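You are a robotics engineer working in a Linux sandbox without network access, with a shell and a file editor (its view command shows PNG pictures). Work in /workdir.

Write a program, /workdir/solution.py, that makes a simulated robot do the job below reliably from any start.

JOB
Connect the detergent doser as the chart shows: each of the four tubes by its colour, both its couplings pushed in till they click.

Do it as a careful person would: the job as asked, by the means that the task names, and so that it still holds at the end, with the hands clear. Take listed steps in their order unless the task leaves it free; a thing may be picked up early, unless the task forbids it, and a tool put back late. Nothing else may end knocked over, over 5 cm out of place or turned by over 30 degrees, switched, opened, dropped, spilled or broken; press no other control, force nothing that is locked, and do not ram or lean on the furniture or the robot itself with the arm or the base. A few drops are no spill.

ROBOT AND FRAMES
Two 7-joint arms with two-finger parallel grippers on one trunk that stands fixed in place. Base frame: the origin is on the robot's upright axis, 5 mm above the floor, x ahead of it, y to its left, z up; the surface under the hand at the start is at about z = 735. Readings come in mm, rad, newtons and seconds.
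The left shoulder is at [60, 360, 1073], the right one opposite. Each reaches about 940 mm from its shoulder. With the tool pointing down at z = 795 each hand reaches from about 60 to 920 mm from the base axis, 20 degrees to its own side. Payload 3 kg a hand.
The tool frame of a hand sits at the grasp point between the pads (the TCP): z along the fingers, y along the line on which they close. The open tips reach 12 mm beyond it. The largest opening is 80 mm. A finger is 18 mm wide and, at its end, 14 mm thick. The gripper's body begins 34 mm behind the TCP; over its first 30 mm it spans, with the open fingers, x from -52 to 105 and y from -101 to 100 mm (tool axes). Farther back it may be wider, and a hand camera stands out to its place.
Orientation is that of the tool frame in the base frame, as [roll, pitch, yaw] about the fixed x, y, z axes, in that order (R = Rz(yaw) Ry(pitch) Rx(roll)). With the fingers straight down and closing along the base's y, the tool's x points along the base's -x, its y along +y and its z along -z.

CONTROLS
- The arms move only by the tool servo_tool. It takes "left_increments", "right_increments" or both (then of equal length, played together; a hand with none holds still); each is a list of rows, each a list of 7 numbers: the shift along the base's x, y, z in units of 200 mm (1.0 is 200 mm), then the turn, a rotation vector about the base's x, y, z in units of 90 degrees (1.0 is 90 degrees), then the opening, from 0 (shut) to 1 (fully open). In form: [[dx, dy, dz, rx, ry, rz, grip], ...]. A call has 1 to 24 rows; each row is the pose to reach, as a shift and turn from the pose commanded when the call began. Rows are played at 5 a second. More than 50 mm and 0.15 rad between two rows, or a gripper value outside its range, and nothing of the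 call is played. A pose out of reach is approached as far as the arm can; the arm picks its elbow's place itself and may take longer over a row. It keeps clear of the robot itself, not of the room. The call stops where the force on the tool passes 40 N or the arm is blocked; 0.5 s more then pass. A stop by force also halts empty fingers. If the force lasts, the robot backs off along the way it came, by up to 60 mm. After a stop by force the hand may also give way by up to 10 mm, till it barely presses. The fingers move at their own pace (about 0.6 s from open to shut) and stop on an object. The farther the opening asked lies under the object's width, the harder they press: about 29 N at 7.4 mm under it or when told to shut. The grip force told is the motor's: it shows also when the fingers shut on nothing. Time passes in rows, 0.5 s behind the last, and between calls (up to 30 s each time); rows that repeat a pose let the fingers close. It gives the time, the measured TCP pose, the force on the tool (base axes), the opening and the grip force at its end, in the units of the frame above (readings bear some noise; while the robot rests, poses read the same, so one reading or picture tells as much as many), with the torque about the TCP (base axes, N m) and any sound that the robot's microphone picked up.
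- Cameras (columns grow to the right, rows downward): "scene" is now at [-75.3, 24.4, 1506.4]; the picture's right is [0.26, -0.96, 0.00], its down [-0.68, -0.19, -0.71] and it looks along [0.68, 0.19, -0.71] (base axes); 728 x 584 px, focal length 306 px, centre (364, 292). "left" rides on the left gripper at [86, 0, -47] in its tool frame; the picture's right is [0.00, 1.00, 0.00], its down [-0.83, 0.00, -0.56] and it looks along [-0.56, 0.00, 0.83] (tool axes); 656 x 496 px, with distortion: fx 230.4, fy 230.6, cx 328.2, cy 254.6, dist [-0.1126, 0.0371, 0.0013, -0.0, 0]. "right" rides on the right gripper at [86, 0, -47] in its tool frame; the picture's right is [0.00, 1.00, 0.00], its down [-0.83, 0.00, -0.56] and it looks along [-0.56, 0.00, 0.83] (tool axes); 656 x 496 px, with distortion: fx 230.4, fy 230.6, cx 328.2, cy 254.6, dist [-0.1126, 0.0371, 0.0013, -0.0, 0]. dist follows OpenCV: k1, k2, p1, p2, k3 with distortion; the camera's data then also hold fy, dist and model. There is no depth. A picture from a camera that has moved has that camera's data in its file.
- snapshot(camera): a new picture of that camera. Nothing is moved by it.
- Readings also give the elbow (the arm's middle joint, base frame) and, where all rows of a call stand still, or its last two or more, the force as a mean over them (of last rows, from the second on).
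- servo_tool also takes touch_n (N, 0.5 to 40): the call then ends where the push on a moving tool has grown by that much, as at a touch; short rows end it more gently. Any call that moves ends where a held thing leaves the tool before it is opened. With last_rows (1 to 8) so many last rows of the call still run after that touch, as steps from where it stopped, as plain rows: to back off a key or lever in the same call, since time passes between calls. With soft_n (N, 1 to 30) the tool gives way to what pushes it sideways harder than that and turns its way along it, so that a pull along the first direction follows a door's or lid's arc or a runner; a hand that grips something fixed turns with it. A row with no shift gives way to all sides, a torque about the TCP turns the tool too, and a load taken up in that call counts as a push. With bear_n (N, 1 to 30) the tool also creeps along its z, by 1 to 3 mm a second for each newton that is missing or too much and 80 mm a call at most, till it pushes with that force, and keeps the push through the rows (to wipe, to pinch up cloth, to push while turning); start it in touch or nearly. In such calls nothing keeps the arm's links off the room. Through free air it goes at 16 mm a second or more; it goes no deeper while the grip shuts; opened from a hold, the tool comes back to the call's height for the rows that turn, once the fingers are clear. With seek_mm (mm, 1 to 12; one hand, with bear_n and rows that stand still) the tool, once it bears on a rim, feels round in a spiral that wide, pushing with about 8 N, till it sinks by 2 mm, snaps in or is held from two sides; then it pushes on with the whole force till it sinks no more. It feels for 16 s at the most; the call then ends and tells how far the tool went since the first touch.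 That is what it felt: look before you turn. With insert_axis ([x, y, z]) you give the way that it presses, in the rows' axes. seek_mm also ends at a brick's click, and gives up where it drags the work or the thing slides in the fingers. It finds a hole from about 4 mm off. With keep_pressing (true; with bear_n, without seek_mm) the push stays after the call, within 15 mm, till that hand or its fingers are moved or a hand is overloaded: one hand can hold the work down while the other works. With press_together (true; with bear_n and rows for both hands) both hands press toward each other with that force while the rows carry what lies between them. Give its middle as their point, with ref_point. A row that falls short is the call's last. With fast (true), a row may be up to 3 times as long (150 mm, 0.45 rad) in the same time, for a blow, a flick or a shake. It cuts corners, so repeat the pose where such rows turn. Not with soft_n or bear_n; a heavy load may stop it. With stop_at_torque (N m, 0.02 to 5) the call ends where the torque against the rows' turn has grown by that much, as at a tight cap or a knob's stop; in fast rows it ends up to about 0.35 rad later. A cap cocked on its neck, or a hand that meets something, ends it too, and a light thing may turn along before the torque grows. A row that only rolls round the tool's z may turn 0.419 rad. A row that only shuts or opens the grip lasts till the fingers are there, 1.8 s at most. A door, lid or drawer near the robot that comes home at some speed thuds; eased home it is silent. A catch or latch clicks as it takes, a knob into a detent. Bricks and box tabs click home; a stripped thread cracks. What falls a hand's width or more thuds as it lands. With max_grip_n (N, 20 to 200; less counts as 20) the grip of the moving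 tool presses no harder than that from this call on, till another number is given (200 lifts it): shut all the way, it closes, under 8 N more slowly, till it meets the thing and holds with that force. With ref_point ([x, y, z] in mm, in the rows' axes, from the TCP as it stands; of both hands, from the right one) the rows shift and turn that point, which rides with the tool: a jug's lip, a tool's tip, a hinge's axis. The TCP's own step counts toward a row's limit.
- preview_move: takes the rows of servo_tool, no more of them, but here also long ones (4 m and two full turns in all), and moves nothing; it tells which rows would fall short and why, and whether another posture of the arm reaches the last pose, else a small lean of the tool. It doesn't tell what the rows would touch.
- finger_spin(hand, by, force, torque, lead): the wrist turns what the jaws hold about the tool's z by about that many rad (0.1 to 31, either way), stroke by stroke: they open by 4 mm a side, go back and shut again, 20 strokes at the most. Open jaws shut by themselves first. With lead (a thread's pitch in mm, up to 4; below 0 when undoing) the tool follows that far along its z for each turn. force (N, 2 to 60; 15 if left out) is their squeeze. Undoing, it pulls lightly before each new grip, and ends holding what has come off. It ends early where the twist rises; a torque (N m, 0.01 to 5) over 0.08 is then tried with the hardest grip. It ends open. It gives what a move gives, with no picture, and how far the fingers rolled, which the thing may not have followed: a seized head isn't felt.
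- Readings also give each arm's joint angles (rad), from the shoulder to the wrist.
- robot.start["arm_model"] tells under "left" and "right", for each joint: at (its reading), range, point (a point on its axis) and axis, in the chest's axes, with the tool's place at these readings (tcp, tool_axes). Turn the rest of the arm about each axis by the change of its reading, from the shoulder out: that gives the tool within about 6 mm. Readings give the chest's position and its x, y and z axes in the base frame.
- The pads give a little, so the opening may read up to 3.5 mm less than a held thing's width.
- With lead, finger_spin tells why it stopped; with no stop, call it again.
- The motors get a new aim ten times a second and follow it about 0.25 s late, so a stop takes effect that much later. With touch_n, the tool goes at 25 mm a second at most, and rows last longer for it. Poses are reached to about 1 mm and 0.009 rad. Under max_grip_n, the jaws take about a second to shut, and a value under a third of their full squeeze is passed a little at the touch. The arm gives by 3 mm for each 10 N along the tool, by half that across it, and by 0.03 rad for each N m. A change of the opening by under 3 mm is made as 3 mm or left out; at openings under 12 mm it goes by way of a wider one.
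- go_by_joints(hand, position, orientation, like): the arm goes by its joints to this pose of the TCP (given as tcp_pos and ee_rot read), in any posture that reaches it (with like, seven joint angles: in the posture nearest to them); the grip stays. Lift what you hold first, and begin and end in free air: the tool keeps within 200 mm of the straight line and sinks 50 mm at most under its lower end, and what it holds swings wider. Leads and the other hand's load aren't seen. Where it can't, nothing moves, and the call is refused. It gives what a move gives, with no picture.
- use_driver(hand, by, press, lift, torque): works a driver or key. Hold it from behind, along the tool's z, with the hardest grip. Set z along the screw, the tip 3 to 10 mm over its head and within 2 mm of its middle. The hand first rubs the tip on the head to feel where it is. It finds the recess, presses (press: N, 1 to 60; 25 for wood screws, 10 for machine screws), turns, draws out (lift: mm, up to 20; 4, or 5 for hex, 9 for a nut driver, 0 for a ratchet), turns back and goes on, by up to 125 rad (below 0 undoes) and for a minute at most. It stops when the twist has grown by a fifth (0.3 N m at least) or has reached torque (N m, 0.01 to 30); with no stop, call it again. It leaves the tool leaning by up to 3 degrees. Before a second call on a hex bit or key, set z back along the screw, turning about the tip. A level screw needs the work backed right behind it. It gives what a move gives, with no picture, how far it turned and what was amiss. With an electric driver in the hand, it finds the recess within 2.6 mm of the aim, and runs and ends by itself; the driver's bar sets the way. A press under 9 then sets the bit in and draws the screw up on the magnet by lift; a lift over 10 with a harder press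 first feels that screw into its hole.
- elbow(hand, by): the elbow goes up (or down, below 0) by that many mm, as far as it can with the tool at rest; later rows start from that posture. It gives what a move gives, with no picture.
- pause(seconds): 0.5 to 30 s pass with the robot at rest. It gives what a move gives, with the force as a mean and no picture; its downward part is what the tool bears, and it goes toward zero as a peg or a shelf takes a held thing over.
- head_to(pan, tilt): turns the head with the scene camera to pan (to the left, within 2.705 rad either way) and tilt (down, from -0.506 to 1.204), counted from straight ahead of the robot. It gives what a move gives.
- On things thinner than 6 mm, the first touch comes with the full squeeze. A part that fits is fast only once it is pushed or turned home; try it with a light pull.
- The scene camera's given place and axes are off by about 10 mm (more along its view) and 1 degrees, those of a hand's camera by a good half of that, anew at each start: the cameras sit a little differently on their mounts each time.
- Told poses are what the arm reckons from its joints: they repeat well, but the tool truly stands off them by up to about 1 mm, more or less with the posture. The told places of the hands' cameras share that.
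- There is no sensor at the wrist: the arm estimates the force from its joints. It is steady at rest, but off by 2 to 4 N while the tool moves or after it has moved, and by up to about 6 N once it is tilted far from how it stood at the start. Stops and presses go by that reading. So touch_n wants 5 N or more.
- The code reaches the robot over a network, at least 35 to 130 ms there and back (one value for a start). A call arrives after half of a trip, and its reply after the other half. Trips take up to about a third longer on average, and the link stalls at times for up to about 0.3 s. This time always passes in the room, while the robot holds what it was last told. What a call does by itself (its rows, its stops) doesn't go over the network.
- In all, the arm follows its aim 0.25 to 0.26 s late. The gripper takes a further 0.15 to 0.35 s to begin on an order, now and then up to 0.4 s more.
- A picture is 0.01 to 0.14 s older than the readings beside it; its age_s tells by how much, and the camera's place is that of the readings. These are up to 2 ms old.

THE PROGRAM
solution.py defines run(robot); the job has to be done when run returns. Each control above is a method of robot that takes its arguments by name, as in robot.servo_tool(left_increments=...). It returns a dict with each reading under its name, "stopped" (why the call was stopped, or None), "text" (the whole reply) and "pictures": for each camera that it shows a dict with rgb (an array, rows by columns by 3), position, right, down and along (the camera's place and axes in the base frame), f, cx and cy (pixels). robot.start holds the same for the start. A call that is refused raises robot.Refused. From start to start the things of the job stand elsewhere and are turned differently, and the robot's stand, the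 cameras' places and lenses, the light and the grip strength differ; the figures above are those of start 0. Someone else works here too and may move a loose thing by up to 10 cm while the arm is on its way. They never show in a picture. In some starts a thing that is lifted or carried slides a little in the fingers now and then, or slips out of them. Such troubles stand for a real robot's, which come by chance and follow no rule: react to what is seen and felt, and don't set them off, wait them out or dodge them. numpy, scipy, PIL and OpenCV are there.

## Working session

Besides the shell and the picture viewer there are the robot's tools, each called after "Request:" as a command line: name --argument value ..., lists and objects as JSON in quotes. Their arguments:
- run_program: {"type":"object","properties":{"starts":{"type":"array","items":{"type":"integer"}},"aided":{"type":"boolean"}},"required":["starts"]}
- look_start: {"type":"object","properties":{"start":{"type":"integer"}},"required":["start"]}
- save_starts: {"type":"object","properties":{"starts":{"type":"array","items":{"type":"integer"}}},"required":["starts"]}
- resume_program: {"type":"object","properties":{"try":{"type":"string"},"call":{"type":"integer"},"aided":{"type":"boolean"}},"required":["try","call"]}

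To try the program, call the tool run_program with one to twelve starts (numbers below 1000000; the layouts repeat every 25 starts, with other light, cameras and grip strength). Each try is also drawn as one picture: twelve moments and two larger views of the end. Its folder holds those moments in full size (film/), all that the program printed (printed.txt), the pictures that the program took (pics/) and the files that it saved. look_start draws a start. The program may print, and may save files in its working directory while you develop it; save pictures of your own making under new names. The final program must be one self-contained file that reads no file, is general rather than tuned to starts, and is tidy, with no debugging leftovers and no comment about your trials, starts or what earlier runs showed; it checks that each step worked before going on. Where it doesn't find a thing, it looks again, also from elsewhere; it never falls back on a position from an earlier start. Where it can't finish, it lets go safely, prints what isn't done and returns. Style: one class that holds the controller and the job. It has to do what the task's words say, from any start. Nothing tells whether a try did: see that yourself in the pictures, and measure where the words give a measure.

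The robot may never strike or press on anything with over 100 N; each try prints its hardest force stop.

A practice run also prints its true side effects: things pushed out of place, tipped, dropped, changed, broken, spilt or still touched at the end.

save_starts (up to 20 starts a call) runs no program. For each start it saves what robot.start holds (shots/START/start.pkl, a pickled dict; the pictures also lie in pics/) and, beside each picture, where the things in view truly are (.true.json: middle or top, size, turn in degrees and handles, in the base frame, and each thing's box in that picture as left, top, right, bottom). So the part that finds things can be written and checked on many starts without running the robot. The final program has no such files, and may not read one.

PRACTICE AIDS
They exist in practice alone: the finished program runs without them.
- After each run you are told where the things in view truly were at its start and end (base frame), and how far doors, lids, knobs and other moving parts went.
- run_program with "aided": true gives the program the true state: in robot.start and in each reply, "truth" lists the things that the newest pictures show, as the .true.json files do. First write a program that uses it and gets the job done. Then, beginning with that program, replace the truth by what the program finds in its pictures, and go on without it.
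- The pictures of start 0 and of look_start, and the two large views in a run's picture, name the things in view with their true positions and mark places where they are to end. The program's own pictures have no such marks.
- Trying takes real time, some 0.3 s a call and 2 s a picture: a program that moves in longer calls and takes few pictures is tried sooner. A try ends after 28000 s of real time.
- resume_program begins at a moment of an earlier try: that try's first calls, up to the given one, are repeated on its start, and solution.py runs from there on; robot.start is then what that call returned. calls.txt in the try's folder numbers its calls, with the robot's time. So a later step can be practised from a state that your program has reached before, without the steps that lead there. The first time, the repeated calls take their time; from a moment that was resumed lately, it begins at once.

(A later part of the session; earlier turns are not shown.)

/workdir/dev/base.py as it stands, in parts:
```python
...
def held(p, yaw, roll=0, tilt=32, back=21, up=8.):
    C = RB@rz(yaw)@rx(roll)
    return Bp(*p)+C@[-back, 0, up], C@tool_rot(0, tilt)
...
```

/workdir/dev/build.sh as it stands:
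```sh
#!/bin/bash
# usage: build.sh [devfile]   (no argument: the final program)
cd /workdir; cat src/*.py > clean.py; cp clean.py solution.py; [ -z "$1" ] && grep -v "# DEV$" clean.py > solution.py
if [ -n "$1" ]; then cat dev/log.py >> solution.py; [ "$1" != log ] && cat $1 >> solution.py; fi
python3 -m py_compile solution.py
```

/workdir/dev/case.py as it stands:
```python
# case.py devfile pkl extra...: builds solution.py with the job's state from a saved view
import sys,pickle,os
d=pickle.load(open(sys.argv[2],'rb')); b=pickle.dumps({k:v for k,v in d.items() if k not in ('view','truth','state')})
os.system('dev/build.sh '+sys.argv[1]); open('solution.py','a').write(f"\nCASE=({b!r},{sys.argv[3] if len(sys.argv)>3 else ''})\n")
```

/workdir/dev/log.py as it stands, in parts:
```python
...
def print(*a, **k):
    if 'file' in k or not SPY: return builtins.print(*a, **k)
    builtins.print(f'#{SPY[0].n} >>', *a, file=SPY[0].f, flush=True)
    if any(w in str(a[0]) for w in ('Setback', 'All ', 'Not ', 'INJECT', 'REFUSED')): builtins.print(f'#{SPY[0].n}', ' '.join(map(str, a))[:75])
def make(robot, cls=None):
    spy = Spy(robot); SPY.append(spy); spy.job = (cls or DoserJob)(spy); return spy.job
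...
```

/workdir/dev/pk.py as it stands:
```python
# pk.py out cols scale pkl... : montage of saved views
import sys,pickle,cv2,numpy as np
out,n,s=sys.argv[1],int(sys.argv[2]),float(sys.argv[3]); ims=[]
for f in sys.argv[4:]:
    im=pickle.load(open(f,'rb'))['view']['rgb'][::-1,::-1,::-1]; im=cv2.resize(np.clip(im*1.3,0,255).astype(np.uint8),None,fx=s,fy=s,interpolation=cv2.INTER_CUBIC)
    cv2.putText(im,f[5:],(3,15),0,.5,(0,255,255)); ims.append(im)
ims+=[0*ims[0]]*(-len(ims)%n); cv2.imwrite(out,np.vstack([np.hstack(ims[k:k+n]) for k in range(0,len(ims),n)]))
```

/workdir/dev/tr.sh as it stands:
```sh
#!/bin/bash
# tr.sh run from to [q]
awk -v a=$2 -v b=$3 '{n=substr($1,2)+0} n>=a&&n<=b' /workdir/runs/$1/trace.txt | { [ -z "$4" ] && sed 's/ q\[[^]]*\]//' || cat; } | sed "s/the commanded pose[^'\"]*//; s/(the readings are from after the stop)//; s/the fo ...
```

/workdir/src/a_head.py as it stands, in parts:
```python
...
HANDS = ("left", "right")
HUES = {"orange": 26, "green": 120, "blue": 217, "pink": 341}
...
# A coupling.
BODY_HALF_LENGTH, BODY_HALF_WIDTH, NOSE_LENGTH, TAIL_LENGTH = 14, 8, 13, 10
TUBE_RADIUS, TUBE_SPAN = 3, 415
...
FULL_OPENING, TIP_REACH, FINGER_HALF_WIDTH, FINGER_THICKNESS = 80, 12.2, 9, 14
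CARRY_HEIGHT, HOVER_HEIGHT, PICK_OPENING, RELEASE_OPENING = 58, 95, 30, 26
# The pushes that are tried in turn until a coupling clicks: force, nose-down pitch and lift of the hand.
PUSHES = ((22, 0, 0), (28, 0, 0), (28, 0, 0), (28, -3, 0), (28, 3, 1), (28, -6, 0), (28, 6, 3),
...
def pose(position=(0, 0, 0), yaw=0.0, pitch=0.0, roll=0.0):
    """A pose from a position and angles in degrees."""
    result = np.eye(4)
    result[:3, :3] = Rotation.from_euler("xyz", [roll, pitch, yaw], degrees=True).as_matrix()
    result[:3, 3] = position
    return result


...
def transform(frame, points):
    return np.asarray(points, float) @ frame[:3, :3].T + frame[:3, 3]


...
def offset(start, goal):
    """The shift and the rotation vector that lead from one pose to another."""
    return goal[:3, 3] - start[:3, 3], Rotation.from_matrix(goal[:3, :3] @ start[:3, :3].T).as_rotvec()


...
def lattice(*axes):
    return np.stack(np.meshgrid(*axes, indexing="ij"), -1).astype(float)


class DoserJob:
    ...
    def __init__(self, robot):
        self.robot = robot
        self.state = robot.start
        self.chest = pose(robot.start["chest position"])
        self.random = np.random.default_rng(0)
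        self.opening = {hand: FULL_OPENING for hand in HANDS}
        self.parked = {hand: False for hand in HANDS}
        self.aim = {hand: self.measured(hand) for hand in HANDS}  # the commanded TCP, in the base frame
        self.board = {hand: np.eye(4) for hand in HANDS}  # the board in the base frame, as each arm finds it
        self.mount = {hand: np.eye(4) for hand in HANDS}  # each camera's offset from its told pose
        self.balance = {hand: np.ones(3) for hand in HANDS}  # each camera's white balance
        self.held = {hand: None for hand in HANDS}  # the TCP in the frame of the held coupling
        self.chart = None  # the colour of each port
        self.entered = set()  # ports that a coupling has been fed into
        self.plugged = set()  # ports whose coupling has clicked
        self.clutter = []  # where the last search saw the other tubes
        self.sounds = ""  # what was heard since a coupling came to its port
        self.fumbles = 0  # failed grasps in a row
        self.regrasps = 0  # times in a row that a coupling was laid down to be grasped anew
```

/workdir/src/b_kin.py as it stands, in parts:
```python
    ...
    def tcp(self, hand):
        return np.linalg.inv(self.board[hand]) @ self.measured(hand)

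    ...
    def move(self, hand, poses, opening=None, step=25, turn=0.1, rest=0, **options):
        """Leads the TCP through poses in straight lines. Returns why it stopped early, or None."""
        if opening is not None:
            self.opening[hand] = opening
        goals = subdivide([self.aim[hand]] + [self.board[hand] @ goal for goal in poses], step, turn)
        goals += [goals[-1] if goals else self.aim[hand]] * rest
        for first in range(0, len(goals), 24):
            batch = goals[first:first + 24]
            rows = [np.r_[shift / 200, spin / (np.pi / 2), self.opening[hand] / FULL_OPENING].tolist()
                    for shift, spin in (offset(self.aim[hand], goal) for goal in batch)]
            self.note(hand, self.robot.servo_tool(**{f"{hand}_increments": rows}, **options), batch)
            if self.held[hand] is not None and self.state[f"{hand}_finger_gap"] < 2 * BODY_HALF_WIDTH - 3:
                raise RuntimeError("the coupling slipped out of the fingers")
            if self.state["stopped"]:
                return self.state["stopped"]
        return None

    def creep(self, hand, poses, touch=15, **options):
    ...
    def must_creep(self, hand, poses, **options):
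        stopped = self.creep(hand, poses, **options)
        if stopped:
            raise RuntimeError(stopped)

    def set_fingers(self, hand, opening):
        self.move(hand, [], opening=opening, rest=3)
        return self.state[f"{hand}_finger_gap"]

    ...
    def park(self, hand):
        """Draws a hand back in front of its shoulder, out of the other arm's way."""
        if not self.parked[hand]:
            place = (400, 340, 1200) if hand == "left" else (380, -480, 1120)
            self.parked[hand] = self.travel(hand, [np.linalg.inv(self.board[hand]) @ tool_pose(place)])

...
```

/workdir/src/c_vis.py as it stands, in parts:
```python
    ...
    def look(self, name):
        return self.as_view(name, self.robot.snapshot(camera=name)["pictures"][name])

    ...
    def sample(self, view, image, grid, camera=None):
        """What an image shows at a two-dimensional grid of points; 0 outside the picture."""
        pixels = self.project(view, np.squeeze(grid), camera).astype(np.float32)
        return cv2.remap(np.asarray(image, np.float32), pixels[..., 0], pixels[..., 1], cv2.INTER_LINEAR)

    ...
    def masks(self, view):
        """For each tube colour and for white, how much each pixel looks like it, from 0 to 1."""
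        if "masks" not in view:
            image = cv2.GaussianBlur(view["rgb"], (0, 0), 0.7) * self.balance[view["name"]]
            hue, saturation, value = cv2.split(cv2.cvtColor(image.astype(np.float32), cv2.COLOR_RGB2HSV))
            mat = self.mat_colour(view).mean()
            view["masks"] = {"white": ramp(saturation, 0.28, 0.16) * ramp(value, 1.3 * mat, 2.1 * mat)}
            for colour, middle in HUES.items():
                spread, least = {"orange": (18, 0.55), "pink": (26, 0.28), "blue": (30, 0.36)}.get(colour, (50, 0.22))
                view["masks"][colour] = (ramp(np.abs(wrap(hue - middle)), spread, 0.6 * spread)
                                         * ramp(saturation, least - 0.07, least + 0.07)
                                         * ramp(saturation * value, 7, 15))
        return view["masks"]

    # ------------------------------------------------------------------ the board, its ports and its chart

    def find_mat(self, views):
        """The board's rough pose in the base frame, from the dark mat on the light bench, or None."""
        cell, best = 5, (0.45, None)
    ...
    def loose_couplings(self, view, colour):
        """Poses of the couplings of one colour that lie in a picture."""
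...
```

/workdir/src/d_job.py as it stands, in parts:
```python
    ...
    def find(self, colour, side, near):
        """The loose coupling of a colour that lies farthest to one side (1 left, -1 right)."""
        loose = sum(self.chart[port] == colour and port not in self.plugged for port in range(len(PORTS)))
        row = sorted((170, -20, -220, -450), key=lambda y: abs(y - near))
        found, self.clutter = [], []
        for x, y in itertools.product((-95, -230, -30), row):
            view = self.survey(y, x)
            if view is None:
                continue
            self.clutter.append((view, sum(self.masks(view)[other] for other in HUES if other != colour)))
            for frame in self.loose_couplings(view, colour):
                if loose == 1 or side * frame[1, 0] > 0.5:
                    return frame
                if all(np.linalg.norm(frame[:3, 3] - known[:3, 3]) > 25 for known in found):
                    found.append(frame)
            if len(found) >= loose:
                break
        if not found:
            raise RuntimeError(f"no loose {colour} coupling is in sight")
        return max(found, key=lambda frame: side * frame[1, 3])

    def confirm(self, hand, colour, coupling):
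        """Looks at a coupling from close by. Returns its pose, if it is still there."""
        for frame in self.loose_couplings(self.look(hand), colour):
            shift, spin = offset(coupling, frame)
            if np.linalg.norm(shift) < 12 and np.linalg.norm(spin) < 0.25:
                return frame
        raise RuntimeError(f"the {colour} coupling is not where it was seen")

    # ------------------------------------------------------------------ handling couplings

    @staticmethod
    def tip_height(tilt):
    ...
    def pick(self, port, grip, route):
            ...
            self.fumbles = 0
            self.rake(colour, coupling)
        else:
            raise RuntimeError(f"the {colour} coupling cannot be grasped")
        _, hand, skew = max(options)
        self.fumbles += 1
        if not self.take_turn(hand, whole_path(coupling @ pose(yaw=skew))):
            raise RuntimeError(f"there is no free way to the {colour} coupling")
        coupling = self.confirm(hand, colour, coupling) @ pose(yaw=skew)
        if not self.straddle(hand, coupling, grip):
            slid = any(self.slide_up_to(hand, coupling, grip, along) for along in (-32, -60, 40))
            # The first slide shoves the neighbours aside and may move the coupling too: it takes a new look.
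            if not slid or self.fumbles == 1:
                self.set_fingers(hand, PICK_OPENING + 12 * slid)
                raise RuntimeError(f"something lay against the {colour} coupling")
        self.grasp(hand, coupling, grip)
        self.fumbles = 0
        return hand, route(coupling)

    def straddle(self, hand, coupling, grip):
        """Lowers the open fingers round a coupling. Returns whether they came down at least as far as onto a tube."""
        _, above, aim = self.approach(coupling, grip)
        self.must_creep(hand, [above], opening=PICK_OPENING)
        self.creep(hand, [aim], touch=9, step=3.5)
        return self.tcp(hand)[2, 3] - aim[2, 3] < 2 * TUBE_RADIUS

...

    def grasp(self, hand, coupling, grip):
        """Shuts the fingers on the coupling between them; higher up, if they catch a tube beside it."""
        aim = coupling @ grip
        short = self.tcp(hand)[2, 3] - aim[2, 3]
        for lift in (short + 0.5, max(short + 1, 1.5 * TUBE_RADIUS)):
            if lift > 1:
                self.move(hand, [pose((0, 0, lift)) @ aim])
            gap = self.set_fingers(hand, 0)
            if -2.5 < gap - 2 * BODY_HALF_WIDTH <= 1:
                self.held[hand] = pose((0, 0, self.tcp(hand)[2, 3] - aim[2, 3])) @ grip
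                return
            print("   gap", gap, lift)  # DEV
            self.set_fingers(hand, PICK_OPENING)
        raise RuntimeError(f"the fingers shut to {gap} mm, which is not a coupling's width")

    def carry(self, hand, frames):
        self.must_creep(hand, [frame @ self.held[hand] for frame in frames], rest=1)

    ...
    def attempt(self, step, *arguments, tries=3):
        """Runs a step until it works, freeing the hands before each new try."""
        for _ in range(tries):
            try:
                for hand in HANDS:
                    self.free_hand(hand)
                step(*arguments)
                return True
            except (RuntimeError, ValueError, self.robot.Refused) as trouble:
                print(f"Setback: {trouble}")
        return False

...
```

```bash
cd /workdir && python3 - <<'E'
def edit(p,pairs):
    s=open(p).read()
    for a,b in pairs:
        assert s.count(a)==1,a
        s=s.replace(a,b)
    open(p,'w').write(s)
s=open('src/d_job.py').read()
a=s.index("    def grasp(self"); b=s.index("    def carry(self")
s=s[:a]+'''    def grasp(self, hand, coupling, grip, crowded=False):
        """Shuts the fingers on the coupling between them. Where no tube can be caught along with it,
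        a wider gap only means that it stands on an edge."""
        aim = coupling @ grip
        lift = self.tcp(hand)[2, 3] - aim[2, 3] + 0.5
        if lift > 1:
            self.move(hand, [pose((0, 0, lift)) @ aim])
        gap = self.set_fingers(hand, 0)
        if not 2 * BODY_HALF_WIDTH - 2.5 < gap <= (2 * BODY_HALF_WIDTH if crowded else BODY_DIAGONAL) + 1:
            self.set_fingers(hand, PICK_OPENING)
            raise RuntimeError(f"the fingers shut to {gap} mm, which is not a coupling's width")
        raised = max(gap / 2 - BODY_HALF_WIDTH, 0)
        self.held[hand] = pose((0, 0, self.tcp(hand)[2, 3] - aim[2, 3] - raised)) @ grip

'''+s[b:]
a=s.index("    def confirm(self"); b=s.index("    # ------------------------------------------------------------------ handling couplings")
s=s[:a]+'''    def confirm(self, hand, colour, coupling):
        """Looks at a coupling from close by. Returns its pose and whether another tube lies next to it."""
        view = self.look(hand)
        for frame in self.loose_couplings(view, colour):
            shift, spin = offset(coupling, frame)
            if np.linalg.norm(shift) < 12 and np.linalg.norm(spin) < 0.25:
                around = transform(frame, lattice(range(-20, 21), range(-17, 18), [2 * TUBE_RADIUS]))
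                return frame, self.sample(view, self.other_tubes(view, colour), around).sum() > 20
        raise RuntimeError(f"the {colour} coupling is not where it was seen")

'''+s[b:]
open('src/d_job.py','w').write(s)
edit('src/d_job.py',[
("self.clutter.append((view, sum(self.masks(view)[other] for other in HUES if other != colour)))","self.clutter.append((view, self.other_tubes(view, colour)))"),
('''        coupling = self.confirm(hand, colour, coupling) @ pose(yaw=skew)
        if not self.straddle(hand, coupling, grip):
''','''        coupling, crowded = self.confirm(hand, colour, coupling)
        print("   crowded", crowded)  # DEV
        coupling = coupling @ pose(yaw=skew)
        if not self.straddle(hand, coupling, grip, NARROW_OPENING + abs(skew) / 2 if crowded else PICK_OPENING):
'''),
('''        self.grasp(hand, coupling, grip)
        self.fumbles = 0''','''        self.grasp(hand, coupling, grip, crowded)
        self.fumbles = 0'''),
("def straddle(self, hand, coupling, grip):","def straddle(self, hand, coupling, grip, opening=PICK_OPENING):"),
("self.must_creep(hand, [above], opening=PICK_OPENING)","self.must_creep(hand, [above], opening=opening)"),
('''        """Runs a step until it works, freeing the hands before each new try."""
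        for _ in range(tries):
''','''        """Runs a step until it works, freeing the hands before each new try. Once the arms have twice
        met something on a way that should be free, the room is not as measured and they only park."""
        for _ in range(tries):
            if self.collisions >= 2 and step != self.park:
                break
'''),
])
edit('src/c_vis.py',[('''        return view["masks"]

''','''        return view["masks"]

    def other_tubes(self, view, colour):
        return sum(self.masks(view)[other] for other in HUES if other != colour)

''')])
edit('src/b_kin.py',[('''                if self.state["stopped"]:
                    raise RuntimeError(self.state["stopped"])
''','''                if self.state["stopped"]:
                    self.collisions += 1
                    raise RuntimeError(self.state["stopped"])
''')])
edit('src/a_head.py',[
("BODY_HALF_LENGTH, BODY_HALF_WIDTH, NOSE_LENGTH, TAIL_LENGTH = 14, 8, 13, 10","BODY_HALF_LENGTH, BODY_HALF_WIDTH, BODY_DIAGONAL, NOSE_LENGTH, TAIL_LENGTH = 14, 8, 21, 13, 10"),
("CARRY_HEIGHT, HOVER_HEIGHT, PICK_OPENING, RELEASE_OPENING = 58, 95, 30, 26\n","CARRY_HEIGHT, HOVER_HEIGHT = 58, 95\n# The narrow opening leaves no room for a tube between a pad and the coupling.\nPICK_OPENING, RELEASE_OPENING, NARROW_OPENING = 30, 26, 21\n"),
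("        self.regrasps = 0  # times in a row that a coupling was laid down to be grasped anew\n","        self.regrasps = 0  # times in a row that a coupling was laid down to be grasped anew\n        self.collisions = 0  # swings that were stopped\n"),
])
E
grep -h "go_by.*stopped" runs/0{08,09,10,11,12}_*/trace.txt | cut -c1-330 | head
cat > dev/t3.py <<'E'


def run(robot):
    j = make(robot)
    for k, v in pickle.loads(CASE[0]).items(): setattr(j, k, v)
    j.held = {h: None for h in HANDS}
    j.opening = {h: min(80, robot.start[h + '_finger_gap']) for h in HANDS}
    j.entered = set(j.plugged)
    j.attempt(j.connect, CASE[1], tries=6)
    j.attempt(j.inspect); print('All ', j.plugged)
E
python3 dev/case.py dev/t3.py runs/015_start105/v193_left_survey.pkl 2
```

```text
(no output)
```

Request:
resume_program --try "015_start105" --call 190 --aided true

```text
start 105: the program ran to its end; ended at 399 s after 29 calls; force stops 1, the hardest at 48 N; side effects: none; picture: runs/016_start105/film.png
truly, at the start (base frame, mm): green tube middle [506.0, 135.0, 756.0]; green coupling middle [484.0, 347.0, 760.0], turned -91.0 degrees; green coupling middle [528.0, -76.0, 760.0], turned -125.0 degrees; blue tube middle [546.0, 200.0, 756.0]; blue coupling middle [525.0, 411.0, 760.0], turned -103.0 degrees; blue coupling middle [568.0, -12.0, 760.0], turned -100.0 degrees; orange tube middle [600.0, 145.0, 756.0]; orange coupling middle [577.0, 356.0, 760.0], turned -90.0 degrees; orange coupling middle [621.0, -66.0, 760.0], turned -109.0 degrees; pink tube middle [640.0, 209.0, 756.0]; pink coupling middle [618.0, 421.0, 760.0], turned -103.0 degrees; pink coupling middle [662.0, -2.0, 760.0], turned -100.0 degrees; detergent canister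 middle [720.0, 469.0, 823.0], turned -84.0 degrees; inlet block middle [782.0, -12.0, 791.0], turned -84.0 degrees; softener canister middle [730.0, 370.0, 823.0], turned -84.0 degrees; tube chart middle [912.0, 137.0, 885.0], turned -84.0 degrees
truly, at the end (base frame, mm): green tube middle [507.0, 136.0, 756.0]; green coupling middle [485.0, 347.0, 760.0], turned 37.0 degrees; green coupling middle [529.0, -76.0, 760.0], turned 176.0 degrees; blue tube middle [576.0, 359.0, 775.0]; blue coupling middle [671.0, 464.0, 794.0], turned 94.0 degrees; blue coupling middle [692.0, 267.0, 794.0], turned -117.0 degrees; orange tube middle [586.0, -117.0, 753.0]; orange coupling middle [591.0, 95.0, 760.0], turned 20.0 degrees; orange coupling middle [588.0, -330.0, 751.0], turned -88.0 degrees; pink tube middle [590.0, 246.0, 774.0]; pink coupling middle [681.0, 365.0, 794.0], turned -84.0 degrees; pink coupling middle [701.0, 174.0, 794.0], turned -123.0 degrees; softener canister middle [731.0, 370.0, 823.0], turned -84.0 degrees; detergent canister middle [722.0, 469.0, 823.0], turned -84.0 degrees; dosing pump middle [749.0, 206.0, 806.0], turned -84.0 degrees; doser work board middle [735.0, 219.0, 772.0], turned -84.0 degrees
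#29 All  {0, 1, 2, 4}
```

```bash
cd /workdir && dev/tr.sh 016_start105 0 60 | cut -c1-150; python3 dev/case.py dev/t3.py runs/015_start110/v148_left_survey.pkl 4
```

```text
#1 t354.4 go_by r p[-391.7 -645.4 367.2] F[-1.4 -0.2 -0.2] gap 26.2/0.1 {'1, the hardest at 48 N'} dq 0.00
#2 t356.6 go_by l p[-149.6 -5.9 217.6] F[3.9 1.3 3.2] gap 26.0/0.0 {'1, the hardest at 48 N'} dq 0.03
#3 t358.5 go_by l p[-95. -20.3 199.9] F[0.8 0. 0.9] gap 26.0/0.1 {'1, the hardest at 48 N'} dq 0.01
#4 snap left survey
#4 >> blue [-128. -2. 8.] -55 [(0.97, 'left', 0)]
#5 t361.4 go_by l p[-143. -9.1 207.5] F[1.1 1.5 1.5] gap 26.0/0.1 {'1, the hardest at 48 N'} dq 0.03
#6 t363.4 go_by l p[-131.1 1.6 95.6] F[ 1.5 -0.5 1.9] gap 26.0/0.0 {'1, the hardest at 48 N'} dq 0.06
#7 snap left confirm
#7 >> crowded True
#8 t366.4 servo l p[-131.3 1.6 47.2] F[ 0.2 -0.6 2.3] gap 21.0/0.1 {'touch_n': 15} {'1, the hardest at 48 N'}
#9 t368.8 servo l p[-131.2 1.7 18.9] F[ 1. -0.2 7.2] gap 21.2/0.4 {'touch_n': 9} {'1, the hardest at 48 N'}
#10 t369.5 servo l p[-131.4 1.5 19.5] F[1.4 0.8 3.7] gap 21.0/0.3 {'1, the hardest at 48 N'}
#11 t371.0 servo l p[-131.5 1.5 19.7] F[1.3 1.2 2.9] gap 15.3/34.9 {'1, the hardest at 48 N'}
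#12 snap left bring
#13 t378.6 servo l p[-51. 67.7 56.3] F[-0.4 -0.7 2.3] gap 15.3/34.6 {'touch_n': 15} {'1, the hardest at 48 N'}
#14 t379.7 servo l p[-43.6 66.6 53.4] F[-0.6 -1.2 1.8] gap 15.3/35.1 {'touch_n': 15} {'1, the hardest at 48 N'}
#15 snap left bring
#15 >> back face 1.75 1.0
#16 t382.2 servo l p[-26.3 67. 52.6] F[-7.4 -0.3 1. ] gap 15.3/35.4 {'touch_n': 14} {'1, the hardest at 48 N'}
#17 t384.1 servo l p[-20.3 67. 52.4] F[-22.4 2. 2.2] gap 15.3/35.4 {'1, the hardest at 48 N'}
#18 t385.1 servo l p[-17.1 67.1 52.2] F[-18.7 1.5 0.5] gap 15.1/35.3 {'heard': 'snap', '1, the hardest at 48 N'}
#19 t385.8 servo l p[-17.1 67.2 52.2] F[-3.4 1. 0.5] gap 15.1/35.0 {'1, the hardest at 48 N'}
#19 >> PUMP 1 IN left snap (28, 0, 0, 6.3, 19) [ 1.2 0.2 -1.2]
#20 t387.3 servo l p[-17.1 67.2 52.2] F[-2.8 1.6 0.3] gap 26.2/0.1 {'1, the hardest at 48 N'}
#21 t389.0 servo l p[-20.2 66.7 80.4] F[-0.7 0.7 0.8] gap 26.2/0.0 {'touch_n': 15} {'1, the hardest at 48 N'}
#22 t390.9 servo l p[-74.7 67.6 114.5] F[-0.4 1.6 1.8] gap 26.2/0.1 {'1, the hardest at 48 N'}
#23 t393.1 go_by l p[-114.8 -75.8 217.2] F[1.4 0.4 2. ] gap 26.2/0.1 {'1, the hardest at 48 N'} dq 0.05
#24 t395.0 go_by l p[ -95.4 -219.9 199.3] F[2.2 1.2 0.6] gap 26.2/0.1 {'1, the hardest at 48 N'} dq 0.01
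#25 snap left survey
#26 t396.9 go_by l p[-94.8 -19.5 200.6] F[1.9 0.8 1.1] gap 26.2/0.1 {'1, the hardest at 48 N'} dq 0.02
#27 snap left survey
#28 t398.6 go_by l p[-95.3 190.6 199.7] F[ 1.3 -0.2 3.1] gap 26.2/0.1 {'1, the hardest at 48 N'} dq 0.01
#29 snap left survey
#29 >> All {0, 1, 2, 4}
```

Request:
resume_program --try "015_start110" --call 146 --aided true

```text
start 110: the program ran to its end; ended at 345 s after 27 calls; force stops 0; side effects: none; picture: runs/017_start110/film.png
truly, at the start (base frame, mm): green tube middle [588.0, 151.0, 756.0]; green coupling middle [580.0, 363.0, 761.0], turned -95.0 degrees; green coupling middle [595.0, -61.0, 761.0], turned -129.0 degrees; blue tube middle [632.0, 213.0, 756.0]; blue coupling middle [625.0, 425.0, 761.0], turned -107.0 degrees; blue coupling middle [640.0, 0.0, 761.0], turned -104.0 degrees; orange tube middle [682.0, 154.0, 756.0]; orange coupling middle [674.0, 367.0, 761.0], turned -93.0 degrees; orange coupling middle [689.0, -58.0, 761.0], turned -113.0 degrees; pink tube middle [726.0, 216.0, 756.0]; pink coupling middle [719.0, 428.0, 761.0], turned -107.0 degrees; pink coupling middle [734.0, 4.0, 761.0], turned -104.0 degrees; inlet block middle [853.0, -15.0, 792.0], turned -88.0 degrees
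truly, at the end (base frame, mm): green tube middle [587.0, 151.0, 756.0]; green coupling middle [580.0, 363.0, 761.0], turned 35.0 degrees; green coupling middle [595.0, -62.0, 761.0], turned -166.0 degrees; blue tube middle [645.0, 340.0, 767.0]; blue coupling middle [773.0, 468.0, 795.0], turned 91.0 degrees; blue coupling middle [601.0, 138.0, 761.0], turned 151.0 degrees; orange tube middle [651.0, -107.0, 754.0]; orange coupling middle [670.0, 104.0, 761.0], turned 8.0 degrees; orange coupling middle [640.0, -319.0, 752.0], turned -90.0 degrees; pink tube middle [684.0, 200.0, 772.0]; pink coupling middle [719.0, 367.0, 761.0], turned -17.0 degrees; pink coupling middle [784.0, 176.0, 795.0], turned -87.0 degrees; softener canister middle [827.0, 370.0, 824.0], turned -88.0 degrees; detergent canister middle [824.0, 470.0, 824.0], turned -88.0 degrees; dosing pump middle [833.0, 205.0, 807.0], turned -88.0 degrees; doser work board middle [820.0, 219.0, 773.0], turned -88.0 degrees
#27 All  {0, 4}
```

Request:
resume_program --try "015_start110" --call 194 --aided true

```text
start 110: the program ran to its end; ended at 433 s after 26 calls; force stops 0; side effects: none; picture: runs/018_start110/film.png
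truly, at the start (base frame, mm): green tube middle [588.0, 151.0, 756.0]; green coupling middle [580.0, 363.0, 761.0], turned -95.0 degrees; green coupling middle [595.0, -61.0, 761.0], turned -129.0 degrees; blue tube middle [632.0, 213.0, 756.0]; blue coupling middle [625.0, 425.0, 761.0], turned -107.0 degrees; blue coupling middle [640.0, 0.0, 761.0], turned -104.0 degrees; orange tube middle [682.0, 154.0, 756.0]; orange coupling middle [674.0, 367.0, 761.0], turned -93.0 degrees; orange coupling middle [689.0, -58.0, 761.0], turned -113.0 degrees; pink tube middle [726.0, 216.0, 756.0]; pink coupling middle [719.0, 428.0, 761.0], turned -107.0 degrees; pink coupling middle [734.0, 4.0, 761.0], turned -104.0 degrees; inlet block middle [853.0, -15.0, 792.0], turned -88.0 degrees
truly, at the end (base frame, mm): green tube middle [587.0, 151.0, 756.0]; green coupling middle [580.0, 363.0, 761.0], turned 6.0 degrees; green coupling middle [595.0, -62.0, 761.0], turned 165.0 degrees; blue tube middle [645.0, 340.0, 767.0]; blue coupling middle [773.0, 468.0, 795.0], turned 91.0 degrees; blue coupling middle [600.0, 138.0, 761.0], turned 166.0 degrees; orange tube middle [651.0, -107.0, 754.0]; orange coupling middle [671.0, 104.0, 761.0], turned 31.0 degrees; orange coupling middle [640.0, -319.0, 752.0], turned -97.0 degrees; pink tube middle [680.0, 202.0, 770.0]; pink coupling middle [722.0, 367.0, 762.0], turned -24.0 degrees; pink coupling middle [783.0, 176.0, 795.0], turned -88.0 degrees; softener canister middle [827.0, 370.0, 824.0], turned -88.0 degrees; detergent canister middle [824.0, 470.0, 824.0], turned -88.0 degrees; dosing pump middle [833.0, 205.0, 807.0], turned -88.0 degrees; doser work board middle [820.0, 219.0, 773.0], turned -88.0 degrees
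#26 All  {0, 4}
```

```bash
cd /workdir && dev/tr.sh 017_start110 5 18 | cut -c1-150; dev/tr.sh 018_start110 5 18 | cut -c1-150; python3 dev/pk.py /tmp/a.png 4 0.7 runs/017_start110/v*bring* runs/018_start110/v*bring*; sed -i "s/^FAULTS = .*/FAULTS = ['drop', 'drop', 'drop', 'drop', 'askew', 'askew', None, None]/" dev/inject.py && dev/build.sh dev/inject.py
```

```text
#5 snap left confirm
#5 >> crowded False
#6 t307.0 servo l p[-60.4 -39.3 46.6] F[-0.8 0.6 -0.6] gap 30.1/0.1 {'touch_n': 15} 
#7 t309.4 servo l p[-60.6 -40.1 16.3] F[-1.1 0.8 1.1] gap 30.1/0.1 {'touch_n': 9} 
#8 t311.1 servo l p[-60.7 -40. 16.4] F[-1.2 0.8 1.2] gap 19.9/32.5 
#9 snap left bring
#10 t317.2 servo l p[-43.4 -26.8 48.6] F[-1. 0.2 -0.6] gap 19.9/32.7 {'touch_n': 15} 
#11 snap left bring
#11 >> back face 4.5 4.25
#12 t320.1 servo l p[-23.2 -27.4 46. ] F[-5. 1.4 1.2] gap 19.9/32.6 {'touch_n': 14} 
#13 t322.1 servo l p[-16.4 -27.7 46.2] F[-14.1 3.6 5.6] gap 19.9/33.1 
#14 t323.3 servo l p[-14. -27.4 46. ] F[-13.6 3.5 7.5] gap 19.9/33.7 {'heard': 'snap'}
#15 t324.1 servo l p[-14. -27.4 46. ] F[-1.2 1.7 3.5] gap 19.9/33.3 
#15 >> PUMP 2 IN left snap (28, 0, 0, 7.0, 16) [ 2.7 -0.3 -0.3]
#16 t325.7 servo l p[-14.1 -27.4 46. ] F[-0.5 1.5 3.4] gap 25.9/0.1 
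#17 t327.5 servo l p[-16.9 -27.3 73.4] F[-2. 0.2 1.5] gap 25.9/0.1 {'touch_n': 15} 
#18 t329.7 servo l p[-75.1 -27.5 115. ] F[-1.4 1. -1.1] gap 25.9/0.0 
#5 snap left confirm
#5 >> crowded False
#6 t394.8 servo l p[-88.4 -23.5 47. ] F[-1. 2.1 2.6] gap 30.1/0.0 {'touch_n': 15} 
#7 t397.3 servo l p[-89. -22.9 16.5] F[-1.4 0.6 2. ] gap 30.1/0.0 {'touch_n': 9} 
#8 t398.9 servo l p[-88.9 -22.9 16.7] F[-1.1 0.4 2. ] gap 21.3/33.0 
#9 snap left bring
#10 t405.8 servo l p[-43.5 -27.4 48.1] F[-0.8 -0.6 -0.8] gap 21.3/33.0 {'touch_n': 15} 
#11 snap left bring
#11 >> back face 0.25 0.75
#12 t408.4 servo l p[-26. -27.7 46.8] F[-5.3 -0.5 0. ] gap 21.3/33.0 {'touch_n': 14} 
#13 t410.4 servo l p[-17.6 -27.6 47. ] F[-14.7 1.8 1.9] gap 21.3/32.6 {'heard': 'snap'}
#14 t411.2 servo l p[-17.5 -27.6 47. ] F[-2.3 0.3 -1.2] gap 21.3/33.1 
#14 >> PUMP 2 IN left snap (22, 0, 0, 4.5, 15) [ 0.9 -0.6 -0.9]
#15 t412.8 servo l p[-17.6 -27.6 47. ] F[-2.1 0.1 -0.4] gap 26.2/0.1 
#16 t414.5 servo l p[-20.3 -27.9 74.7] F[-1.8 1. -1. ] gap 26.2/0.0 {'touch_n': 15} 
#17 t416.6 servo l p[-75.6 -27.2 114.8] F[-1.3 1. -0.1] gap 26.2/0.0 
#18 t418.7 go_by l p[-168.7 113.7 335.1] F[-0.4 1.4 2.3] gap 26.2/0.1 dq 0.04
```

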